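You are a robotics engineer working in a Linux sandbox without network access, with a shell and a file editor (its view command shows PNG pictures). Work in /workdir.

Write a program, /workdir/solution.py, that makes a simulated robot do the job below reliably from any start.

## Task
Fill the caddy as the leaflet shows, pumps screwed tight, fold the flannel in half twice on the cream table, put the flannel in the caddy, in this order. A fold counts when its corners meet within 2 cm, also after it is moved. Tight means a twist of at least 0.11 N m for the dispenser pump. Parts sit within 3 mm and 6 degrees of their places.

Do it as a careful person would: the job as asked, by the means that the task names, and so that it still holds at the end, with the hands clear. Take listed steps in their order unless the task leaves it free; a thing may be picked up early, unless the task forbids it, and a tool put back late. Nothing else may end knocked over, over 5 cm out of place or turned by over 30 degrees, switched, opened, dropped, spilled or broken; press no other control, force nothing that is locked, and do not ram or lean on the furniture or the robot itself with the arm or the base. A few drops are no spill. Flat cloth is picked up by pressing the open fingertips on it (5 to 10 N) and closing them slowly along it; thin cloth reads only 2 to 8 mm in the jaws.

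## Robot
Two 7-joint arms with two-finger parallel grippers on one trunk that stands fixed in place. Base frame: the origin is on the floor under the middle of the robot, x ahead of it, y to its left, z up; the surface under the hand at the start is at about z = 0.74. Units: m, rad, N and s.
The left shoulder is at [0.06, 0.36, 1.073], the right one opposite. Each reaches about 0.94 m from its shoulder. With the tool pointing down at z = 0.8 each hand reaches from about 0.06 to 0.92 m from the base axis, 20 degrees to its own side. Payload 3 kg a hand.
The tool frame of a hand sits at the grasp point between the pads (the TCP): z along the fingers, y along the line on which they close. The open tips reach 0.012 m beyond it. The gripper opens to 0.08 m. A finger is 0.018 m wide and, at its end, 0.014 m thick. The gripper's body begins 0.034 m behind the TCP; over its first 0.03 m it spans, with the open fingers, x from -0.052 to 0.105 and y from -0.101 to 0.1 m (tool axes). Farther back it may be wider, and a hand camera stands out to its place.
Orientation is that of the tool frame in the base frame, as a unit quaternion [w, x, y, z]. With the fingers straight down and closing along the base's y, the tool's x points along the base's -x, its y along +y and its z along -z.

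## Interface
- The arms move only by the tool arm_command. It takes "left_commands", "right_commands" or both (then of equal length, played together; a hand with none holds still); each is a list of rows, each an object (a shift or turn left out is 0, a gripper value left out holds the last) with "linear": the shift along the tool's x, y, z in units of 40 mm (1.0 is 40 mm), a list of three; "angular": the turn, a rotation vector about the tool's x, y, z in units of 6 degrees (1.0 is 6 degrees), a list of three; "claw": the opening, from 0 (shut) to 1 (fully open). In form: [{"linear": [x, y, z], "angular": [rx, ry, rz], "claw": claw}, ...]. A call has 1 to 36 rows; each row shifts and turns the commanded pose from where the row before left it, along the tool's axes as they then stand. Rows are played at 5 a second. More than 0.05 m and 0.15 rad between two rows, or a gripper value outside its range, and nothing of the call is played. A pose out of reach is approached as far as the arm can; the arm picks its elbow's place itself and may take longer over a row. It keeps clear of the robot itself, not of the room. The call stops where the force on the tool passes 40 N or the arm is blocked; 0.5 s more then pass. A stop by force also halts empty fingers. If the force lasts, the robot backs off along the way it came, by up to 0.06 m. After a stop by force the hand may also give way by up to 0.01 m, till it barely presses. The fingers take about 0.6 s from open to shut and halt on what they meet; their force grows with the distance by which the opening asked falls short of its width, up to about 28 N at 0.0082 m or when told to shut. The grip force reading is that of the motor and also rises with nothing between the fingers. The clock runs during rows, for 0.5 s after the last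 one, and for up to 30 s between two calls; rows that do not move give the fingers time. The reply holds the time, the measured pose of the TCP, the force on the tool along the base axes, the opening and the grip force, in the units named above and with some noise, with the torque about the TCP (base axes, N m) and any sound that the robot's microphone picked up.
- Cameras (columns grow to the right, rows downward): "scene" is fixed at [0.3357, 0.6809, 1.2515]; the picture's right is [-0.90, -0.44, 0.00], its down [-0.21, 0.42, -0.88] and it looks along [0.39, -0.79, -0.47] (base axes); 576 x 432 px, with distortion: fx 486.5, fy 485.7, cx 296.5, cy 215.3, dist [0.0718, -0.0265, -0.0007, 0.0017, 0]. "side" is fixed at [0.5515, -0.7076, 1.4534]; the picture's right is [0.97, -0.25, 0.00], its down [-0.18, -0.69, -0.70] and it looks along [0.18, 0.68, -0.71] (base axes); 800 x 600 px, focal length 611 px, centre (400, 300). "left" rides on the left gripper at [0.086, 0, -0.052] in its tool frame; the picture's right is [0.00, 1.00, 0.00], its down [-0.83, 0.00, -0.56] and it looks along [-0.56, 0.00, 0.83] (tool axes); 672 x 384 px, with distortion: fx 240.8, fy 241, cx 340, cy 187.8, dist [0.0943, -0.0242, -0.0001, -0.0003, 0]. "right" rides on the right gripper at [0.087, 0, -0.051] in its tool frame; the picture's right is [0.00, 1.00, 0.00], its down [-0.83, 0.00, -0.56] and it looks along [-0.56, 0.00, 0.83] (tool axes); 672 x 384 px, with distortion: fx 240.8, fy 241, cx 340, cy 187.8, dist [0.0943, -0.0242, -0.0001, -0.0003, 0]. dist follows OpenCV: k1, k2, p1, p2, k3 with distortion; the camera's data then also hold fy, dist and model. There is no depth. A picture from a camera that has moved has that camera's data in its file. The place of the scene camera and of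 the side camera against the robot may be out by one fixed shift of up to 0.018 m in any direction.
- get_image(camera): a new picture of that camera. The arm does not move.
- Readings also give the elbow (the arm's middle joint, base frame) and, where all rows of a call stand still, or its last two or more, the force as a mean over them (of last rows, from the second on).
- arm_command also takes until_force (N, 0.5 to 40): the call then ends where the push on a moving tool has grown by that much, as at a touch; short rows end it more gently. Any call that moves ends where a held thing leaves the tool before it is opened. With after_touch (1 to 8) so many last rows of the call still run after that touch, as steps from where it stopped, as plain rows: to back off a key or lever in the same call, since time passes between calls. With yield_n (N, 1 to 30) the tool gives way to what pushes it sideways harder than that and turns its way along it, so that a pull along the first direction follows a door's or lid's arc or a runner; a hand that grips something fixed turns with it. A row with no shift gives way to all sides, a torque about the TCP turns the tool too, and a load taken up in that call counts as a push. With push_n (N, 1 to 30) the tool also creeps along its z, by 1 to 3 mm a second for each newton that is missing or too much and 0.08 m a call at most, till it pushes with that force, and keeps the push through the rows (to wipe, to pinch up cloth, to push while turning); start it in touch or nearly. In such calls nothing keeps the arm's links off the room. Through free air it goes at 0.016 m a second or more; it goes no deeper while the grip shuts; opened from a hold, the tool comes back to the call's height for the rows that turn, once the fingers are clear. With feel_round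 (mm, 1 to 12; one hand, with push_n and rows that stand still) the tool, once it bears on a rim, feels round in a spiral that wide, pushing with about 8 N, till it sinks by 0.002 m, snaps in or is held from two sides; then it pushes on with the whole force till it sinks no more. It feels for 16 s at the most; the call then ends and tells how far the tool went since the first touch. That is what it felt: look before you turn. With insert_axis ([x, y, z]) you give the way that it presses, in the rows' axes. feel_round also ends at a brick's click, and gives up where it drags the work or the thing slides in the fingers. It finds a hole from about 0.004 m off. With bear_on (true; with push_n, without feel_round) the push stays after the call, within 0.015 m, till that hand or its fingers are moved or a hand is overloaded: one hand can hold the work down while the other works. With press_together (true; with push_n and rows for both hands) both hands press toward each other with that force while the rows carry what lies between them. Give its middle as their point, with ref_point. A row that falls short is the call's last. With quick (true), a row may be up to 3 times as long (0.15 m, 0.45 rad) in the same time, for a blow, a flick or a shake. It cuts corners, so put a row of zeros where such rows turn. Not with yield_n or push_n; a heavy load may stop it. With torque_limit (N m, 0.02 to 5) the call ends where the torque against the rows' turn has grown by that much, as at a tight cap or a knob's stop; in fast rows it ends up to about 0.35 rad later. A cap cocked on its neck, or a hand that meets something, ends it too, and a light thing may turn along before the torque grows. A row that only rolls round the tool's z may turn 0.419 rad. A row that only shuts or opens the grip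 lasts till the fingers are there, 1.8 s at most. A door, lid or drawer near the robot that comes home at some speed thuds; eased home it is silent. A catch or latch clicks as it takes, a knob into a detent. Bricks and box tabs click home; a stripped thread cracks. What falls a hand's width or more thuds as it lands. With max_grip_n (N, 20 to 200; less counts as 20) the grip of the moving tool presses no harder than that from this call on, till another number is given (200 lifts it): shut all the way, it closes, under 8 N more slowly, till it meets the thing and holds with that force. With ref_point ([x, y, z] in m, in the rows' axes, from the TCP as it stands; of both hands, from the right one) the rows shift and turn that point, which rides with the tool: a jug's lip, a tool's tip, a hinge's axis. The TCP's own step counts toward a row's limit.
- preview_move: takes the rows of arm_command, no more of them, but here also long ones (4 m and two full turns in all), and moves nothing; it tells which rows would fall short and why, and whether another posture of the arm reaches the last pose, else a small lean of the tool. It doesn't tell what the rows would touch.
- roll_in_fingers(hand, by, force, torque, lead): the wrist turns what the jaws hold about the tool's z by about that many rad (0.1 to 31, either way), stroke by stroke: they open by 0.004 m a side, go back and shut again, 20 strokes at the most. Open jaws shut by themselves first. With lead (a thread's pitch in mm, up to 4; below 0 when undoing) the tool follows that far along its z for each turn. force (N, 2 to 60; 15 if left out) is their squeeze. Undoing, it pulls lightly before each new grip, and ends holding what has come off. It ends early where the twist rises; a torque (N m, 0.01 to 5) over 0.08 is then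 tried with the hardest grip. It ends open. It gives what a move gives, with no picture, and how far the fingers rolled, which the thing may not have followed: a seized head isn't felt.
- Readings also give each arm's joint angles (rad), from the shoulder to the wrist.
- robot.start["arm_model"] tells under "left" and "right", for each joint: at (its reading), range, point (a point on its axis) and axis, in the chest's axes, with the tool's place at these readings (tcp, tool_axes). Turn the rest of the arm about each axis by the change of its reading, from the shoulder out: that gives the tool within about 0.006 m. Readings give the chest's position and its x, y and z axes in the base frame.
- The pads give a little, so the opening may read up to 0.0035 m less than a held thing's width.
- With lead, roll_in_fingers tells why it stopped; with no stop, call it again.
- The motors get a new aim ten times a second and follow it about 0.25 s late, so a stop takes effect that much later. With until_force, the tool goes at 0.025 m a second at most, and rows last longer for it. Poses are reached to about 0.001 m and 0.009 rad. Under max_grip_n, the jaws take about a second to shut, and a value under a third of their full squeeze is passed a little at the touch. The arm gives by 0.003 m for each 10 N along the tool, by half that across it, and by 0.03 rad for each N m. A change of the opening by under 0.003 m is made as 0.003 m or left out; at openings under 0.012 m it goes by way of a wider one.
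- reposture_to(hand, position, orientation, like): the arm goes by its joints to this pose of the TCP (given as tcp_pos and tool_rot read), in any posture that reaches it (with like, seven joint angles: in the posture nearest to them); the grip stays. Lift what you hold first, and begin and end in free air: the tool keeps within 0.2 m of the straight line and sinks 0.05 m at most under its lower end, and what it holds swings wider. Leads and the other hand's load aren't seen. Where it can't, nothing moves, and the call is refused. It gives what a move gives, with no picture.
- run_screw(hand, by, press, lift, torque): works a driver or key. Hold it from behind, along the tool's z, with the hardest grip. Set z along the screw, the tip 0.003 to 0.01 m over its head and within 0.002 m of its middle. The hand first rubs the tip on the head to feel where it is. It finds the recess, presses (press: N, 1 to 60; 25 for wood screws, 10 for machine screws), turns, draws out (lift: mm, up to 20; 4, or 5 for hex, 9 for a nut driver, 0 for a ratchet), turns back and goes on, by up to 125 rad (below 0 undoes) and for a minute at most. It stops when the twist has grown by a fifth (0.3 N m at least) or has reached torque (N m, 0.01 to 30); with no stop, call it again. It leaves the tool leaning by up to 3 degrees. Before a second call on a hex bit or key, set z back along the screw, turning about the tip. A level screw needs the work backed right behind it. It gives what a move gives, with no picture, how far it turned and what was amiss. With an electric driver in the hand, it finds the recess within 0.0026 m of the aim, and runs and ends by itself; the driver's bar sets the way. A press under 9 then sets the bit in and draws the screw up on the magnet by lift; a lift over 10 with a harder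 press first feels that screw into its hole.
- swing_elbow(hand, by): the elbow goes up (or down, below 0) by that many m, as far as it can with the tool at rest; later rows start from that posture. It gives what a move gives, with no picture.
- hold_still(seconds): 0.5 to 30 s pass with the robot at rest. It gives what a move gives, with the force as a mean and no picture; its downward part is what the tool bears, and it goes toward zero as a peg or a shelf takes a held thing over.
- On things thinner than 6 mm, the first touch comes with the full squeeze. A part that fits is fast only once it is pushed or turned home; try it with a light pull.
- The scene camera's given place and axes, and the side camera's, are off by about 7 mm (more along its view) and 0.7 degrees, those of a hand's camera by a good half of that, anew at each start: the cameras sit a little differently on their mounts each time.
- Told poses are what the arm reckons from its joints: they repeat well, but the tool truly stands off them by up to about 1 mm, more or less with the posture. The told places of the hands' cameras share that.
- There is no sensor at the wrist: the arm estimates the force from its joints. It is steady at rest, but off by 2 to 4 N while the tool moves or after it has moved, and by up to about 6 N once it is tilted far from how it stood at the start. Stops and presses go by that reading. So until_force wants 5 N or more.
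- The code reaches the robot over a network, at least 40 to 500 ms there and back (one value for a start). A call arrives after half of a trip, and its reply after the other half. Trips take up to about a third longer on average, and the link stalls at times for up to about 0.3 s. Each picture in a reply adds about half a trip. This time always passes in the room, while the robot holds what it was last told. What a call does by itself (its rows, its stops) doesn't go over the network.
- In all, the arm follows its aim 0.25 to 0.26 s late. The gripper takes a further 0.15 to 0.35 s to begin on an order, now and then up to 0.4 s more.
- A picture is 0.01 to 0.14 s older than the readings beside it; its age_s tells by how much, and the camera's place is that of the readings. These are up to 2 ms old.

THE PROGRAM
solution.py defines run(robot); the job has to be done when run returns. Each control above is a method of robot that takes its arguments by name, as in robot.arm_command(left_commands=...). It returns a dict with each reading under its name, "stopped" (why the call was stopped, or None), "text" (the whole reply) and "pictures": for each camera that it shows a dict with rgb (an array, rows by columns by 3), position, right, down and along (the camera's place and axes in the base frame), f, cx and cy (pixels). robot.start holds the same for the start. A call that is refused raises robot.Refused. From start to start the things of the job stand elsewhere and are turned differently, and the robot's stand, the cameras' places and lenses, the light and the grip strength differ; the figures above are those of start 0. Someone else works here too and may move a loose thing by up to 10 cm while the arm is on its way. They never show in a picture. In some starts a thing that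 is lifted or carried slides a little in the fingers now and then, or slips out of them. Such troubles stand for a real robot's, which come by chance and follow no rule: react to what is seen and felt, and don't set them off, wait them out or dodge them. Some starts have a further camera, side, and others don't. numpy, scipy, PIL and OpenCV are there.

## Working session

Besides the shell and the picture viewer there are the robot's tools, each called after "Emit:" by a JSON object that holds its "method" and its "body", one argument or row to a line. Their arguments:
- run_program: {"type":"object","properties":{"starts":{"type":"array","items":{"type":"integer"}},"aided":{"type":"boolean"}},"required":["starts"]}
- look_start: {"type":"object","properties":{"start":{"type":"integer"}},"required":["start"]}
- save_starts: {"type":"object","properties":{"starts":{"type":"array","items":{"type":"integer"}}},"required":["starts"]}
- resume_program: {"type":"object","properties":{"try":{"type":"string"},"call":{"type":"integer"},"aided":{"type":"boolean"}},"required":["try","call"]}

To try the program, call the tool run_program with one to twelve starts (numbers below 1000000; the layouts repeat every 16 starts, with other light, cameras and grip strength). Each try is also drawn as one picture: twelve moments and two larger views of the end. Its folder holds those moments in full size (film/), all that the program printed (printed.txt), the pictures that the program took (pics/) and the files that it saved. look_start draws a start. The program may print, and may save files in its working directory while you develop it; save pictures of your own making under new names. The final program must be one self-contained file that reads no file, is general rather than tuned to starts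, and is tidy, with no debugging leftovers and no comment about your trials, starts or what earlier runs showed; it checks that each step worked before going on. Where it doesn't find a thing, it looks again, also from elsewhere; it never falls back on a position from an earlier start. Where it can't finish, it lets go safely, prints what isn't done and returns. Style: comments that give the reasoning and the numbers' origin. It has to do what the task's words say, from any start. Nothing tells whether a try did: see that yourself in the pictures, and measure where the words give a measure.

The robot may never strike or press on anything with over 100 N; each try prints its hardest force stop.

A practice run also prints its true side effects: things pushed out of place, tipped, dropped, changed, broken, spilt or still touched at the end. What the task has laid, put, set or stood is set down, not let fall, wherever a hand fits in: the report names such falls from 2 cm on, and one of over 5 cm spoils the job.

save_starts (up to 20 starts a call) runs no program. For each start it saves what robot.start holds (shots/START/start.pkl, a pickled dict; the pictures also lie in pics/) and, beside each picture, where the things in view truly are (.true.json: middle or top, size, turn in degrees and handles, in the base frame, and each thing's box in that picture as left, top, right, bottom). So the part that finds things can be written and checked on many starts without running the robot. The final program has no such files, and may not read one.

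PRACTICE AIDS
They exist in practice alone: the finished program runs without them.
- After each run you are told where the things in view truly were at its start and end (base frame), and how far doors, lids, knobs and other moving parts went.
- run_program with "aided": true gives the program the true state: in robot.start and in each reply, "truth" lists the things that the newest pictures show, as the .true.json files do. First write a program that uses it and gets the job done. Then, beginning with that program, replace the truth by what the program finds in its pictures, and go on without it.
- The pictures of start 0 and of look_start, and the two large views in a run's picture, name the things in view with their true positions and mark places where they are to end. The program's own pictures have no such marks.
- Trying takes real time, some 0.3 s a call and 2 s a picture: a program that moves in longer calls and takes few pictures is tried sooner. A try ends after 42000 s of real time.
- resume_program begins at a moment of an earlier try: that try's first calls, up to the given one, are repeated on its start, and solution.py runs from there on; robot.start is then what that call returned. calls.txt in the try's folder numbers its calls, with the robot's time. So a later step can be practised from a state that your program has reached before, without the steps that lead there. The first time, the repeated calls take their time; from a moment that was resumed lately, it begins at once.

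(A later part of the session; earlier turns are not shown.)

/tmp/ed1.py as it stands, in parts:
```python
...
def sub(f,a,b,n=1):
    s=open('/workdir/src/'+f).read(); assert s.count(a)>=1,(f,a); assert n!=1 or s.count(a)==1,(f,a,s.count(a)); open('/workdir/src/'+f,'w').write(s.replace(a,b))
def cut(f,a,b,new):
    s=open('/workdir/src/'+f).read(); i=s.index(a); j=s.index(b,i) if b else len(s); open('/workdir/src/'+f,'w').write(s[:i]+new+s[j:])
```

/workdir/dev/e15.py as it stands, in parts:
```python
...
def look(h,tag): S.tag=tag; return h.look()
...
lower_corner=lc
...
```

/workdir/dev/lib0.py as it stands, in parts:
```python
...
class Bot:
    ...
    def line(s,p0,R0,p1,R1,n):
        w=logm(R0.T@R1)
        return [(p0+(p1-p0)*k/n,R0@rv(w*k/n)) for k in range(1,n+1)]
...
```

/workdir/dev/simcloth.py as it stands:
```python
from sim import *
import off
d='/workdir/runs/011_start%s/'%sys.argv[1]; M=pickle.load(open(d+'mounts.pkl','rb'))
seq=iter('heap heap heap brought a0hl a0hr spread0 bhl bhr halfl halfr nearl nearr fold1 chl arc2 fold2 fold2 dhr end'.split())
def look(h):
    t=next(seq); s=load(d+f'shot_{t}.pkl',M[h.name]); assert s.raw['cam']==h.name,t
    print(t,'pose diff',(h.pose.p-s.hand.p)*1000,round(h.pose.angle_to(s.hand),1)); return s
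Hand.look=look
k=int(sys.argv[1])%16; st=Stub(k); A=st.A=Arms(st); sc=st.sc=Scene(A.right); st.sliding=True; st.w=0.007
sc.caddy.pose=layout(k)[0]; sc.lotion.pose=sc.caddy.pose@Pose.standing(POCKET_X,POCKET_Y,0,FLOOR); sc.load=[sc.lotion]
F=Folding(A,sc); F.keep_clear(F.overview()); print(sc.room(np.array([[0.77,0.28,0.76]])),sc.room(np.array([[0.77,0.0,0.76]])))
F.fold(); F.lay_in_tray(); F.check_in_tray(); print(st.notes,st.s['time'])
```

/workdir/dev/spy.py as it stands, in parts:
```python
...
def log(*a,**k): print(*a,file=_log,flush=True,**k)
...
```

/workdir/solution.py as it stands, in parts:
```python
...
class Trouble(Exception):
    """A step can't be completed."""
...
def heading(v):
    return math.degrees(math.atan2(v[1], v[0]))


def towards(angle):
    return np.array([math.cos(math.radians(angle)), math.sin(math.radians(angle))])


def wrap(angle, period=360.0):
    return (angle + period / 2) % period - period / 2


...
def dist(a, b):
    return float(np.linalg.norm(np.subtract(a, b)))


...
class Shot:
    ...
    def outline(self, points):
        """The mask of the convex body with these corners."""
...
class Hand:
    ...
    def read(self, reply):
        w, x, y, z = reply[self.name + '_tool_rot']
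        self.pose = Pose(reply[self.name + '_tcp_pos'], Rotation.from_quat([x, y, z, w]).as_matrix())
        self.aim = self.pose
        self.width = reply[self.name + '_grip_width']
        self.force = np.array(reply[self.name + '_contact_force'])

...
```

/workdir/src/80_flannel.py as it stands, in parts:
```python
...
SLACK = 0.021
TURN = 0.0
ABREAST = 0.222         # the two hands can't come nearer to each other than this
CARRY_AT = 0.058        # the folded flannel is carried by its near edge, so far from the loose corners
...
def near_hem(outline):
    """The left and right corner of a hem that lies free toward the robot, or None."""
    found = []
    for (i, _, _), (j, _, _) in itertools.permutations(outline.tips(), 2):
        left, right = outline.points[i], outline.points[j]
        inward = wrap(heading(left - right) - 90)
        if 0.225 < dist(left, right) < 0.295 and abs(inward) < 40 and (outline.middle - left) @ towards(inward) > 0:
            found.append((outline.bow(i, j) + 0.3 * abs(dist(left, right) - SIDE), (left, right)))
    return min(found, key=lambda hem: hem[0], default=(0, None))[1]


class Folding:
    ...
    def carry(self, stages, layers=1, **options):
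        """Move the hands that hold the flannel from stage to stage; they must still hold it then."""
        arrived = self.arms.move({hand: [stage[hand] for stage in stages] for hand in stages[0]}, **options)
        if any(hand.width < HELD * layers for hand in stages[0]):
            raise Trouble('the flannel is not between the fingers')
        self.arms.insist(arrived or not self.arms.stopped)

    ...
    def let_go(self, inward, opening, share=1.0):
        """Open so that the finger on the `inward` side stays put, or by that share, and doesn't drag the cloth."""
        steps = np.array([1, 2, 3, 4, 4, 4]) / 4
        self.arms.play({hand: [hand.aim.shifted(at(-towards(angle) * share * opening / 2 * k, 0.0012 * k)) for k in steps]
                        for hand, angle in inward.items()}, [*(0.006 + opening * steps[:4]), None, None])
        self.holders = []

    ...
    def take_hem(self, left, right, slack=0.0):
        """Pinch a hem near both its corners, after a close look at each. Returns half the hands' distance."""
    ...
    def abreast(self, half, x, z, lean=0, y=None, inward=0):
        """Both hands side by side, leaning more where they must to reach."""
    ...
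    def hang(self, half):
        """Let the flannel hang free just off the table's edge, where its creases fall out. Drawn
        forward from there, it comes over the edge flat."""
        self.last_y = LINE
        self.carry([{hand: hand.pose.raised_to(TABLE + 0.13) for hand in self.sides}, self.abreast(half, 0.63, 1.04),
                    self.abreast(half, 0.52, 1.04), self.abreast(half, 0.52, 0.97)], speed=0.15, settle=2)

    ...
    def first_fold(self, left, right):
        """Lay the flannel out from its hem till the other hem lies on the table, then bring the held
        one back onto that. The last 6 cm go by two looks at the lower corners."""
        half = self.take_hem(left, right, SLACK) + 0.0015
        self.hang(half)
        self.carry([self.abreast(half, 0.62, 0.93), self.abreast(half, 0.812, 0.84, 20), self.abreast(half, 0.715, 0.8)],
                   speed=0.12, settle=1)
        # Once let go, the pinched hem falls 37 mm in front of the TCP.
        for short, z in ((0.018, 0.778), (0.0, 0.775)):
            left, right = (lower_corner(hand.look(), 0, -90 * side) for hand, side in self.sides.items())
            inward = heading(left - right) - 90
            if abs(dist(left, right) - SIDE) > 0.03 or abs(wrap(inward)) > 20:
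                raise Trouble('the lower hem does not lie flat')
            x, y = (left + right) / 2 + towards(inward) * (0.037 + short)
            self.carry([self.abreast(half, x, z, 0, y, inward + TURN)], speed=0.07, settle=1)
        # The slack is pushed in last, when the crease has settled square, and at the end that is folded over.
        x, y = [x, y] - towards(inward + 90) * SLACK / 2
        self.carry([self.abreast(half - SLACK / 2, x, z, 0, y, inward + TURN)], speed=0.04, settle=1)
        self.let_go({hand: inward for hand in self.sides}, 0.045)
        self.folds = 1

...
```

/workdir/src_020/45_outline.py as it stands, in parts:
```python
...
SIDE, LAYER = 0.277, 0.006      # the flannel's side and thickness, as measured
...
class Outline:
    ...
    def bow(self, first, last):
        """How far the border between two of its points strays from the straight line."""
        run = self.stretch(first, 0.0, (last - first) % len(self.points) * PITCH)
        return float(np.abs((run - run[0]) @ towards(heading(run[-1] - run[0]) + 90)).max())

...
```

```bash
cd /workdir; cat dev/e15.py; cat dev/r3.py; cat dev/spy.py; cat /tmp/t5.py; cat /tmp/t6.py; cat /tmp/ed1.py; cat src/90_run.py
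```

```text
# ---- cloth trials: slack, carry on the table
import os
ORDER=None; P={}
def gaps(c): return np.round(sorted(np.linalg.norm((c[i]-c[j])[:2])*1000 for i in range(4) for j in range(i))).astype(int).tolist()
def look(h,tag): S.tag=tag; return h.look()
def state(F,tag):
    global ORDER
    S.tag=tag; o=F.overview(); c=S.cloth(tag)
    if ORDER is None: ORDER=list(np.argsort(-c[:,2]))
    c=c[ORDER]; m=c[:,:2].mean(0)-o.middle; a=o.yaw+90*round((heading(m)+135-o.yaw)/90)
    q=(c[:,:2]-c[3,:2])@yawed(a)[:2,:2]*1000
    log('STATE',tag,np.round(q[:3]).astype(int).tolist(),'z',np.round((c[:3,2]-c[3,2])*1000).astype(int).tolist(),'gap',gaps(c)[-1],'yaw %.0f'%wrap(a),'sides',o.sides.round(3),o.middle.round(3),'t',S.last['time'])
    F.left.move(REST['left'])
    return o,wrap(a),gaps(c)[-1]
def lc(*a,f=lower_corner): r=f(*a); log('  lower corner',r); S.cloth('  '); return r
lower_corner=lc
def near(A,F,outline,inward,tag,depth=0.058,path=0):
    hand=A.right; ahead,leftward=towards(inward),towards(inward+90)
    corner=outline.points[outline.farthest(inward-135)]
    hand.travel(jaw(corner+leftward*depth+ahead*0.03,TABLE+0.11,inward,-1))
    close=Outline(look(hand,tag+'c'),0.022)
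    edge=close.edge_point(close.points[close.farthest(inward-135)],leftward,depth,-ahead)
    F.pinch({hand:(edge,inward,-1)},4); look(hand,tag+'p'); log('  pinched',hand.width); S.cloth('  up')
    grip,final=edge+ahead*0.06,0; away=towards(final)
    end=np.array([0.68,0.08])+(yawed(final-inward)@at(grip-outline.middle,0))[:2]
    def over(xy,z,angle=final): return {hand:hand.leaning(at(xy,z),angle+90)}
    F.carry([over(grip+ahead*0.03,0.83,inward),over(grip+ahead*0.05,0.95,inward),over(grip+[0.02,-0.1],1.0,inward)],4,speed=0.1)
    F.carry([over(end+away*0.09,0.95),over(end+away*0.09,0.9)],4,speed=0.15,settle=3)
    F.carry([over(end+away*0.085,0.856),over(end+away*0.012,0.799),over(end,0.789),over(end,0.768)],4,speed=0.07,settle=1,pressing=True); look(hand,tag+'l'); S.cloth('  laid')
    F.open_in_tray(final); hand.move(hand.aim.shifted(UP*0.06),speed=0.08)
STARTS=[0,4,5,16,20,21,32,36,37,48,52,53]
def run(robot):
    global SLACK,TURN
    globals()['S']=Spy(robot); A=Arms(S); sc=Scene(A.right); F=Folding(A,sc); t0=time.time(); k=STARTS.index(start_number()); out=[]
    TURN=[0,-1.5,-3][k//4]; log('SLACK',TURN)
    try:
        F.keep_clear(F.overview()); sc.calibrate(); sc.calibrate_by_caddy(A.left); pickle.dump({h.name:h.mount for h in A.hands},open('mounts.pkl','wb')); sc.heaps=[]
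        f2=F.second_fold; F.second_fold=lambda o:(S.cloth('fold1'),f2(o))
        retried(F.fold,F.put_down,2); o,yaw,g=state(F,'fold'); out.append(g)
        for i in range(2):
            kw=dict(depth=[0.04,0.058][(k+i)%2]); log('CARRY',kw)
            try: near(A,F,o,yaw,'t%d'%i,**kw)
            except Trouble as e: log('  !',e); F.put_down(); F.folds=2
            o,yaw,g=state(F,'t%d_x'%i); out.append(g)
            if g>45: break
    except Exception as e: log(traceback.format_exc()); print('EXC',str(e)[:80])
    print(out,round(time.time()-t0),S.last['time'])
# ---- instrumented full run
NAMES={'caddy':'caddy','soap':'soap bar','hand wash':'hand wash bottle','hand lotion':'hand lotion bottle','pump holder':'pump holder','pump':'dispenser pump'}
def err(thing,pose=None):
    pose=pose or thing.pose; b=thing.body
    if pose is None: return b.name+' None'
    c=pose.points([0,-0.007,-0.0095] if b is PUMP else [0,0,b.corners[:,2].max()/2]); ts=S.thing(NAMES[b.name])
    if not ts: return b.name+' at %s y%.0f'%(c.round(3),pose.yaw)
    t=min(ts,key=lambda t:dist(t['centre'],c)); e=(c-np.array(t['centre']))*1000
    return '%s e=%.1f,%.1f,%.1f y%.1f tilt %s/%.1f'%(b.name,*e,wrap(pose.yaw-t['yaw'],b.symmetry),t.get('tilt'),math.degrees(math.acos(min(1,pose.R[2,2]))))
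def now(): return '#%d t=%.0f'%(S.k,S.last['time'])
def spy_on(cls,name,after,before=None):
    f=getattr(cls,name)
    def g(self,*a,**k):
        if before: before(self,*a,**k)
        try: r=f(self,*a,**k)
        except Trouble as e:
            if not getattr(e,'told',0): log('  !',name,e,now()); e.told=1
            raise
        after(self,r,*a,**k); return r
    g.__name__=name; setattr(cls,name,g)
def gaps(c): return np.round(sorted(np.linalg.norm((c[i]-c[j])[:2])*1000 for i in range(4) for j in range(i))).astype(int).tolist()
SUMMARY=[]
def cloth_note(tag,o=None):
    c=S.cloth(tag)
    log(tag,now(),'gaps',c is not None and gaps(c),o and ('sides',o.sides,'area %.4f'%o.area,'folds',folds_in(o),o.middle)); return c
def instrument():
    f0=align
    def al(body,pose,shots,others=(),frame=None,ways=ON_TABLE,**k):
        p,q=f0(body,pose,shots,others,frame,ways,**k); al.all.append(round(q,2))
        if 'mount' in k: log('  mount q%.2f'%q,k['mount'])
        return p,q
    al.all=[]; globals()['align']=al
    spy_on(Scene,'best_fit',lambda s,r,t,st,sh,*a: log('  fit',r,sorted(al.all)[-3:],t.pose is not None and ('a%.2f '%agreement(t.body,t.pose,sh,s.known(t))+err(t))),lambda *a:al.all.clear())
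    spy_on(Scene,'survey',lambda s,r: log('survey',*[err(t) for t in s.things],now(),sep='\n  '))
    spy_on(Scene,'calibrate_by_caddy',lambda s,r,h: pickle.dump({'right':s.hand.mount,'left':h.mount},open('mounts.pkl','wb')))
    spy_on(Filling,'refit_in_hand',lambda s,r,sh,any_way: log('  jaws',al.all,s.was,'->',err(s.carried.thing)),lambda s,sh,any_way:(al.all.clear(),setattr(s,'was',err(s.carried.thing))))
    spy_on(Filling,'move_to',lambda s,r,t,*a: log('moved',t.body.name,now()),lambda s,t,r,*a: log('move',t.body.name,'cost %.0f w %.3f op %.3f pick'%(r.cost,r.width,r.opening),(t.pose@r.held.inverse()).p,round(s.hand.twist(t.pose@r.held.inverse())),round(tilt_of(t.pose@r.held.inverse())),'put',round(s.hand.twist(r.goal@r.held.inverse())),round(tilt_of(r.goal@r.held.inverse())),now()))
    spy_on(Filling,'slide',lambda s,r,g,P: log('slid',r,'grip',g.p,round(g.yaw),round(tilt_of(g)),'miss',(s.scene.caddy.pose.xy-P[-1].xy).round(3),round(s.scene.caddy.pose.yaw-P[-1].yaw),'to',P[-1].xy,round(P[-1].yaw),now()))
    spy_on(Filling,'descend',lambda s,r,p,f: log('  descend',r,'dz %.1f'%(1000*(s.hand.pose.p[2]-p.p[2])),'w',s.hand.width,s.hand.force,now()))
    spy_on(Filling,'screw',lambda s,r,*a,**k: log('screw',r,s.hand.pose.p,now()))
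    for n in('put_in','fit_pump','make_room','put_back','recover'): spy_on(Filling,n,lambda s,r,*a,n=n: log('DONE',n,*[x.body.name for x in a],now()))
    spy_on(Filling,'seen_down',lambda s,r,p,b: log('pump end',r,err(p),err(b),'spout %.0f'%wrap(p.pose.yaw-s.scene.caddy.pose.yaw),[t for t in S.thing('dispenser pump') if dist(t['centre'],p.middle)<0.04]))
    spy_on(Filling,'drag',lambda s,r,t: log('dragged',r,t.body.name,now()))
    spy_on(Filling,'straddle',lambda s,r,p,b: log('straddled',now()))
    spy_on(Folding,'overview',lambda s,r: cloth_note('over%d'%s.folds,r))
    for n in('drag_out','spread','first_fold','second_fold','lay_in_tray','put_down'): spy_on(Folding,n,lambda s,r,*a,n=n: log('DONE',n,now()))
    spy_on(Folding,'pinch',lambda s,r,sp,l: log('  pinched',l,[h.width for h in sp],now()))
    spy_on(Folding,'check_in_tray',lambda s,r: SUMMARY.append((lambda c:c is not None and gaps(c)[-1])(cloth_note('end'))))
    def lc(*a,f=lower_corner): r=f(*a); log('  lower corner',r); S.cloth('  '); return r
    globals()['lower_corner']=lc
_run=run
def run(robot):
    global S,CARRY_AT
    S=Spy(robot); t0=time.time(); instrument(); k=start_number()
    CARRY_AT=[0.045,0.058,0.07][k%3]; log('CARRY_AT',CARRY_AT)
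    try: _run(S)
    except Exception as e: log(traceback.format_exc()); print('EXC',str(e)[:80])
    print(SUMMARY,round(time.time()-t0),S.last['time'])
# ---- dev harness: logs calls, saves pictures, keeps truth
import pickle, time, traceback
_log=open('log.txt','w')
np.set_printoptions(precision=4,suppress=True,linewidth=200)
def log(*a,**k): print(*a,file=_log,flush=True,**k)
class Spy:
    def __init__(s,robot):
        s.r=robot; s.start=robot.start; s.Refused=robot.Refused; s.last=dict(robot.start); s.truth=robot.start.get('truth'); s.n=0; s.tag=None; s.k=0; s.calls=open('rows.txt','w')
    def __getattr__(s,name):
        f=getattr(s.r,name)
        def g(**kw):
            s.k+=1
            try: rep=f(**kw)
            except s.Refused as e: log('REFUSED',name,str(e)[:200]); raise
            s.last.update({k:v for k,v in rep.items() if k!='pictures'})
            if rep.get('truth'): s.truth=rep['truth']
            if name=='get_image':
                cam=kw['camera']; d=dict(rep['pictures'][cam]); d['readings']={k:v for k,v in s.last.items() if k not in('text','arm_model','pictures')}; d['cam']=cam
                d['rgb']=np.asarray(d['rgb']).astype(np.uint8); s.n+=1
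                tag=s.tag or '%03d'%s.n; s.tag=None
                pickle.dump(d,open(f'shot_{tag}.pkl','wb')); log(f'#{s.k} shot',tag,cam)
            elif name!='preview_move':
                l=s.last; ex=[x for x in rep['text'].split('\n') if x and not x.startswith(('left_','right_','chest','time','truth','stops so far')) and 'joints allow' not in x]
                hs=[h for h in('left','right') if h+'_commands' in kw or kw.get('hand')==h]
                print(f"#{s.k} t={l['time']:.1f} {name[:4]}",*[f"{h[0]}{len(kw.get(h+'_commands',[]))} p={l[h+'_tcp_pos']} F={l[h+'_contact_force']} w={l[h+'_grip_width']} g={l[h+'_gripper_force']} j={l[h+'_joint angles']}" for h in hs],' '.join(ex)[:300],file=s.calls,flush=True)
                if ex: log(f"#{s.k} t={l['time']:.1f}",' '.join(ex)[:170])
            return rep
        return g
    def things(s):
        t=s.truth or []
        return t['things'] if isinstance(t,dict) and 'things' in t else t
    def thing(s,name): return [t for t in s.things() if t['name']==name and 'centre' in t]
    def cloth(s,tag=''):
        t=s.thing('flannel')
        if t:
            if tag: log(tag,'cloth',t[0]['own_corners'],'open',t[0]['lies_open'],'top',t[0]['top_z'],f"#{s.k} t={s.last['time']}")
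            return np.array(t[0]['own_corners'])
def start_number():
    import os
    try: return int(os.getcwd().split('start')[-1].split('_')[0])
    except ValueError: return 0
from off import *
import re
for d in runs(sys.argv[1]):
    L=open(d+'/log.txt').read()
    C=lambda t:[np.array(eval(m)) for m in re.findall(r'^'+t+r' cloth (\[\[.*\]\])',L,re.M)]
    if not C('fold'): print(d,'none'); continue
    f=C('fold')[-1]; o=np.argsort(-f[:,2]); f=f[o]; a=C('fold1')[-1][o]
    s='%3s %s L%4d%4d R%4d%4d yaw%3d |'%(d[23:],re.findall('SLACK (.*)',L)[0].ljust(5),*np.round((a[1]-a[0])[:2]*1000),*np.round((a[2]-a[3])[:2]*1000),round(heading(a[0]-a[3])-90))
    lc=np.array(re.findall(r'lower corner \[(.*)\]',L)[-1].split(),float); s+=' seen%4d%4d c3mv%3d%3d'%(*np.round((lc-a[3,:2])*1000),*np.round((f[3]-a[3])[:2]*1000))
    for m,dep in zip(re.findall(r'STATE \S+ (\[\[.*\]\]) z',L),['']+re.findall(r"'depth': 0.0(\d)",L)): s+=' ||'+dep+' '.join('%4d%4d'%tuple(x) for x in eval(m))
    print(s)
from off import *
import re
for d in runs(sys.argv[1]):
    L=open(d+'/log.txt').read()
    C=lambda t:[np.array(eval(m)) for m in re.findall(r'^'+t+r' cloth (\[\[.*\]\])',L,re.M)]
    tag='fold' if C('fold') else 'over2'
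    if not C(tag): continue
    f=C(tag)[-1]; o=np.argsort(-f[:,2]); a=(C('fold1') or C('over1'))[-1][o]
    lc=[np.array(x.split(),float) for x in re.findall(r'lower corner \[(.*)\]',L)][-3:-1]; t=C('  ')[-3][o]
    n=int(re.findall(r'^   cloth .*#(\d+)',L,re.M)[-2])
    R={int(l.split()[0][1:]):l for l in open(d+'/rows.txt')}
    P=lambda k:[np.array(eval(x)) for x in re.findall(r' p=(\[.*?\])',R[k])]
    pl,pr=P(n+1)
    # the pinch
    ks=[k for k in R if k<n and ' r' in R[k] and R[k].count(' p=')==2 and max(p[2] for p in P(k))<0.757]
    k0=max(k for k in ks if float(re.findall(r' w=(\S+)',R[k])[0])>0.04); ql,qr=P(k0); sl,sr=P(max(ks))
    ss=sorted(glob.glob(d+'/shot_0*.pkl')); 
    tr=None
    for x in ss:
        s=pickle.load(open(x,'rb'))
        if s['readings']['time']<float(re.findall(r't=(\S+)',R[k0])[0]): tr=s
    c=np.array([x for x in (tr['readings']['truth']['things'] if isinstance(tr['readings']['truth'],dict) else tr['readings']['truth']) if x['name']=='flannel'][0]['own_corners'])[o]
    hem=[c[1],c[2]] if c[1,1]>c[2,1] else [c[2],c[1]]
    m=lambda v:'%4d%4d'%tuple(np.round(np.array(v)[:2]*1000))
    print(d[23:].rjust(3),'meas-true L',m(lc[0]-t[0,:2]),'R',m(lc[1]-t[3,:2]),'| B moved',m(a[0]-t[0]),m(a[3]-t[3]),'| fall L',m(a[1]-pl),'R',m(a[2]-pr),'| pinch L',m(hem[0]-sl),'R',m(hem[1]-sr),'w',re.findall(r' w=(\S+)',R[n+1]))
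import re
def sub(f,a,b,n=1):
    s=open('/workdir/src/'+f).read(); assert s.count(a)>=1,(f,a); assert n!=1 or s.count(a)==1,(f,a,s.count(a)); open('/workdir/src/'+f,'w').write(s.replace(a,b))
def cut(f,a,b,new):
    s=open('/workdir/src/'+f).read(); i=s.index(a); j=s.index(b,i) if b else len(s); open('/workdir/src/'+f,'w').write(s[:i]+new+s[j:])
# ---------------------------------------------------------------------------------------------
# The job
# ---------------------------------------------------------------------------------------------
def run(robot):
    arms = Arms(robot)
    scene = Scene(arms.right)
    filling, folding = Filling(arms, scene), Folding(arms, scene)

    def look_round():
        folding.keep_clear(folding.overview())
        scene.calibrate()
        scene.survey()
        scene.calibrate_by_caddy(arms.left)

    # The leaflet's order: the soap, both bottles, both pumps. The far pump goes first, so that the
    # near one isn't in the hand's way.
    rigid = [('find the things', look_round)]
    rigid += [(f'put the {part.body.name} in its pocket', functools.partial(filling.put_in, part))
              for part in (scene.soap, scene.wash, scene.lotion)]
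    rigid += [(f'screw a pump onto the {bottle.body.name}', functools.partial(filling.fit_pump, bottle))
              for bottle in (scene.lotion, scene.wash)]
    steps = [(name, step, filling.recover, filling.set_back, 7) for name, step in rigid]
    steps += [('make room beside the caddy', filling.make_room, filling.recover, filling.set_back, 4),
              ('fold the flannel twice', folding.fold, folding.put_down, folding.put_down, 7),
              ('slide the caddy back', filling.put_back, filling.recover, filling.set_back, 4),
              ('lay the flannel in the caddy', folding.lay_in_tray, folding.put_down, folding.put_down, 4),
              ('see it lie neatly there', folding.check_in_tray, folding.put_down, folding.put_down, 1)]

    for done, (_, step, recover, let_go, tries) in enumerate(steps):
        try:
            retried(step, recover, tries)
        except (Trouble, robot.Refused) as trouble:
            print(f'Stopped: {trouble}. Not done:', '; '.join(name for name, *_ in steps[done:]))
            with contextlib.suppress(Trouble, robot.Refused):
                let_go()
            break
    for hand in arms.hands:
        with contextlib.suppress(Trouble, robot.Refused):
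            hand.travel(REST[hand.name])
```

```bash
cd /workdir; cat > /tmp/e.py <<'EOF'
exec(open('/tmp/ed1.py').read())
cut('80_flannel.py',"        half = self.take_hem(left, right, SLACK) + 0.0015","        self.let_go({hand: inward for hand in self.sides}, 0.045)",'''        half = self.take_hem(left, right, SLACK + PUSH) + 0.0015
        self.hang(half)
        self.carry([self.abreast(half, 0.62, 0.93), self.abreast(half, 0.812, 0.84, 20), self.abreast(half, 0.715, 0.8)],
                   speed=0.12, settle=1)
        # Once let go, the pinched hem falls 37 mm in front of the TCP.
        for short, z in ((0.018, 0.778), (0.0, 0.775)):
            left, right = (lower_corner(hand.look(), 0, -90 * side) for hand, side in self.sides.items())
            inward = heading(left - right) - 90
            if abs(dist(left, right) - SIDE) > 0.03 or abs(wrap(inward)) > 20:
                raise Trouble('the lower hem does not lie flat')
            x, y = (left + right) / 2 + towards(inward) * (0.037 + DX + short) - towards(inward + 90) * SLACK / 2
            self.carry([self.abreast(half - SLACK / 2, x, z, 0, y, inward + TURN)], speed=0.07, settle=1)
        if PUSH:
            x, y = [x, y] - towards(inward + 90) * PUSH / 2
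            self.carry([self.abreast(half - (SLACK + PUSH) / 2, x, z, 0, y, inward + TURN)], speed=0.04, settle=1)
''')
sub('80_flannel.py',"TURN = 0.0\n","TURN = PUSH = DX = 0.0\n")
sub('80_flannel.py',"""        if 0.225 < dist(left, right) < 0.295 and abs(inward) < 40 and (outline.middle - left) @ towards(inward) > 0:
            found.append((outline.bow(i, j) + 0.3 * abs(dist(left, right) - SIDE), (left, right)))
    return min(found, key=lambda hem: hem[0], default=(0, None))[1]""","""        # Between two corners that don't share a hem, the outline strays far from the straight line.
        if (0.225 < dist(left, right) < 0.295 and abs(inward) < 40 and outline.bow(i, j) < 0.06
                and max(left[0], right[0]) < 0.75 and (outline.middle - left) @ towards(inward) > 0):
            found.append((outline.bow(i, j) + 0.3 * abs(dist(left, right) - SIDE), (left, right)))
    return min(found, key=lambda hem: hem[0], default=(0, None))[1]""")
s=open('/workdir/dev/e15.py').read()
s=s.replace("global SLACK,TURN\n","global SLACK,TURN,PUSH,DX\n").replace("TURN=[0,-1.5,-3][k//4]; log('SLACK',TURN)","SLACK,PUSH,TURN,DX=[(0.02,0,-4.5,-0.002),(0,0.034,-1.5,0),(0.012,0.016,-3,-0.001)][k%3]; log('SLACK','V%d'%(k%3))")
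open('/workdir/dev/e15.py','w').write(s)
EOF
python3 /tmp/e.py; cat src/[0-9]*.py dev/spy.py dev/e15.py > solution.py; ./py dev/simcloth.py 0 | tail -5; cat src/45_outline.py
```

```text
fold2 pose diff [-0.8  52.86 -0.3 ] 0.3
fold2 pose diff [ -0.8  -12.89  -0.3 ] 0.3
dhr pose diff [-19.32  28.32   0.6 ] 89.8
end pose diff [-21.6   -6.05  31.92] 6.7
[('FAR', array([0.66, 0.08, 0.77]), 0.578, 119), ('FAR', array([0.66, 0.05, 0.77]), 0.592, 124), ('FAR', array([0.66, 0.03, 0.77]), 0.607, 129), ('FAR', array([0.66, 0.03, 0.77]), 0.607, 129), ('FAR', array([0.66, 0.03, 0.81]), 0.602, 129), ('FAR', array([0.66, 0.03, 0.86]), 0.599, 129), ('FAR', array([0.66, 0.03, 0.9 ]), 0.6, 129), ('FAR', array([0.66, 0.03, 0.91]), 0.597, 121)] 142.40000000000003
# ---------------------------------------------------------------------------------------------
# The flannel's outline
# ---------------------------------------------------------------------------------------------
SIDE, LAYER = 0.277, 0.006      # the flannel's side and thickness, as measured
PITCH = 0.002                   # the spacing of an outline's points


class Outline:
    """The flannel's border on the table: points running anticlockwise, and which were really seen."""

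    def __init__(self, shot, height=LAYER):
        found = blobs(grown(grown(shot.mask('pink'), 1), -1) & shot.table_mask(0.08), 400)
        if not found:
            raise Trouble('the flannel is not in view')
        uv = max(cv2.findContours(found[0].astype(np.uint8), cv2.RETR_EXTERNAL, cv2.CHAIN_APPROX_NONE)[0], key=len)[:, 0]
        seen = shot.inside(uv) & ~grown(shot.fingers, 3)[uv[:, 1], uv[:, 0]]
        uv = sum(np.roll(uv, k, axis=0) for k in range(-2, 3)) / 5
        low, high = (shot.on_level(uv, z)[:, :2] for z in (TABLE, TABLE + height))
        if cv2.contourArea(low.astype(np.float32), oriented=True) < 0:
            low, high, seen = low[::-1], high[::-1], seen[::-1]
        # Of a side that faces the camera the foot is seen against the table, else the upper edge.
        along = np.roll(low, -4, axis=0) - np.roll(low, 4, axis=0)
        facing = (along[:, ::-1] * [1, -1] * (shot.camera.xy - low)).sum(1) > 0
        points = np.where(facing[:, None], low, high)
        way = np.r_[0, np.cumsum(np.linalg.norm(np.diff(points, axis=0), axis=1))]
        picks = np.searchsorted(way, np.arange(0, way[-1], PITCH))
        self.points, self.seen = points[picks], seen[picks]
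        moments = cv2.moments(self.points.astype(np.float32) * 1000)
        self.area = moments['m00'] / 1e6
        self.middle = np.array([moments['m10'], moments['m01']]) / max(moments['m00'], 1e-6) / 1000
        _, sides, self.yaw = cv2.minAreaRect(self.points.astype(np.float32) * 1000)
        self.sides = np.sort(sides) / 1000

    def stretch(self, start, first, last):
        """The points from `first` to `last` m along the border from the point with index `start`."""
        return self.points[(start + np.arange(round(first / PITCH), round(last / PITCH) + 1)) % len(self.points)]

    def farthest(self, angle):
        """The index of the point that lies farthest toward this heading."""
        return int(np.argmax(np.where(self.seen, self.points @ towards(angle), -np.inf)))

    def tips(self):
        """The border's points (index, angle, heading inward) where it bends by 55 degrees or more."""
        arms = [np.roll(self.points, k, axis=0) - self.points for k in (-15, 15)]
        ahead, behind = (np.degrees(np.arctan2(arm[:, 1], arm[:, 0])) for arm in arms)
        angles = np.where(self.seen, (behind - ahead) % 360, 360.0)
        sharpest = angles == np.min([np.roll(angles, k) for k in range(-15, 16)], axis=0)
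        found = np.flatnonzero(sharpest & (angles > 35) & (angles < 125))
        return [(k, angles[k], ahead[k] + angles[k] / 2) for k in found]

    def corner(self, angle, reach=0.05):
        """The corner toward this heading, where the lines of its two hems cross, and how far the
        border is from being such a square corner (m)."""
        start = self.farthest(angle)
        lines, fault = [], 0.0
        for run in (self.stretch(start, -reach, -0.008), self.stretch(start, 0.008, reach)):
            normal = np.linalg.svd(run - run.mean(0))[2][1]
            lines.append((normal, normal @ run.mean(0)))
            fault = max(fault, np.abs((run - run.mean(0)) @ normal).max())
        skew = abs(lines[0][0] @ lines[1][0])
        if skew > 0.6:
            return self.points[start], reach
        crossing = np.linalg.solve(*map(np.array, zip(*lines)))
        fault = max(fault, dist(crossing, self.points[start]) - 0.002, skew * reach / 2)
        return (crossing if fault < 0.006 else self.points[start]), fault

    def bow(self, first, last):
        """How far the border between two of its points strays from the straight line."""
        run = self.stretch(first, 0.0, (last - first) % len(self.points) * PITCH)
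        return float(np.abs((run - run[0]) @ towards(heading(run[-1] - run[0]) + 90)).max())

    def edge_point(self, corner, direction, distance, outward):
        """The border's outermost point about so far from a corner along an edge."""
        offsets = self.points[self.seen] - corner
        near = offsets[np.abs(offsets @ direction - distance) < 0.015]
        if not len(near):
            raise Trouble("the flannel's edge is not in view")
        return corner + direction * distance + outward * (near @ outward).max()


def lower_corner(shot, toward_crease, inward):
    """From a hand that holds a flap: the lower layer's corner on its side.

    The lower hem's foot is seen on the table. The flap's side stands in the upright plane through
    that line, so sight lines are cut with the plane and only those near the table are kept.
    """
    outline = Outline(shot, 0.0)
    u, v = towards(toward_crease), towards(inward)
    points = outline.points[outline.seen]
    corner = points[np.argmin(points @ (u + 3 * v))]
    along, across = (points - corner) @ u, (points - corner) @ v
    foot = (along > 0.02) & (along < 0.1) & (np.abs(across) < 0.025)
    if foot.sum() < 20:
        raise Trouble('the lower hem is not in view')
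    slope, offset = np.polyfit(along[foot], across[foot], 1)
    u, v = unit(u + slope * v), unit(v - slope * u)
    eye = shot.camera.xy
    share = ((corner - eye) @ v + offset) / np.maximum((points - eye) @ v, 1e-3)
    cut = eye + (points - eye) * share[:, None]
    low = np.abs((shot.camera.p[2] - TABLE) * (1 - share)) < 0.008
    return u * np.min((cut @ u)[low], initial=corner @ u + 0.02) + v * (corner @ v + offset)
```

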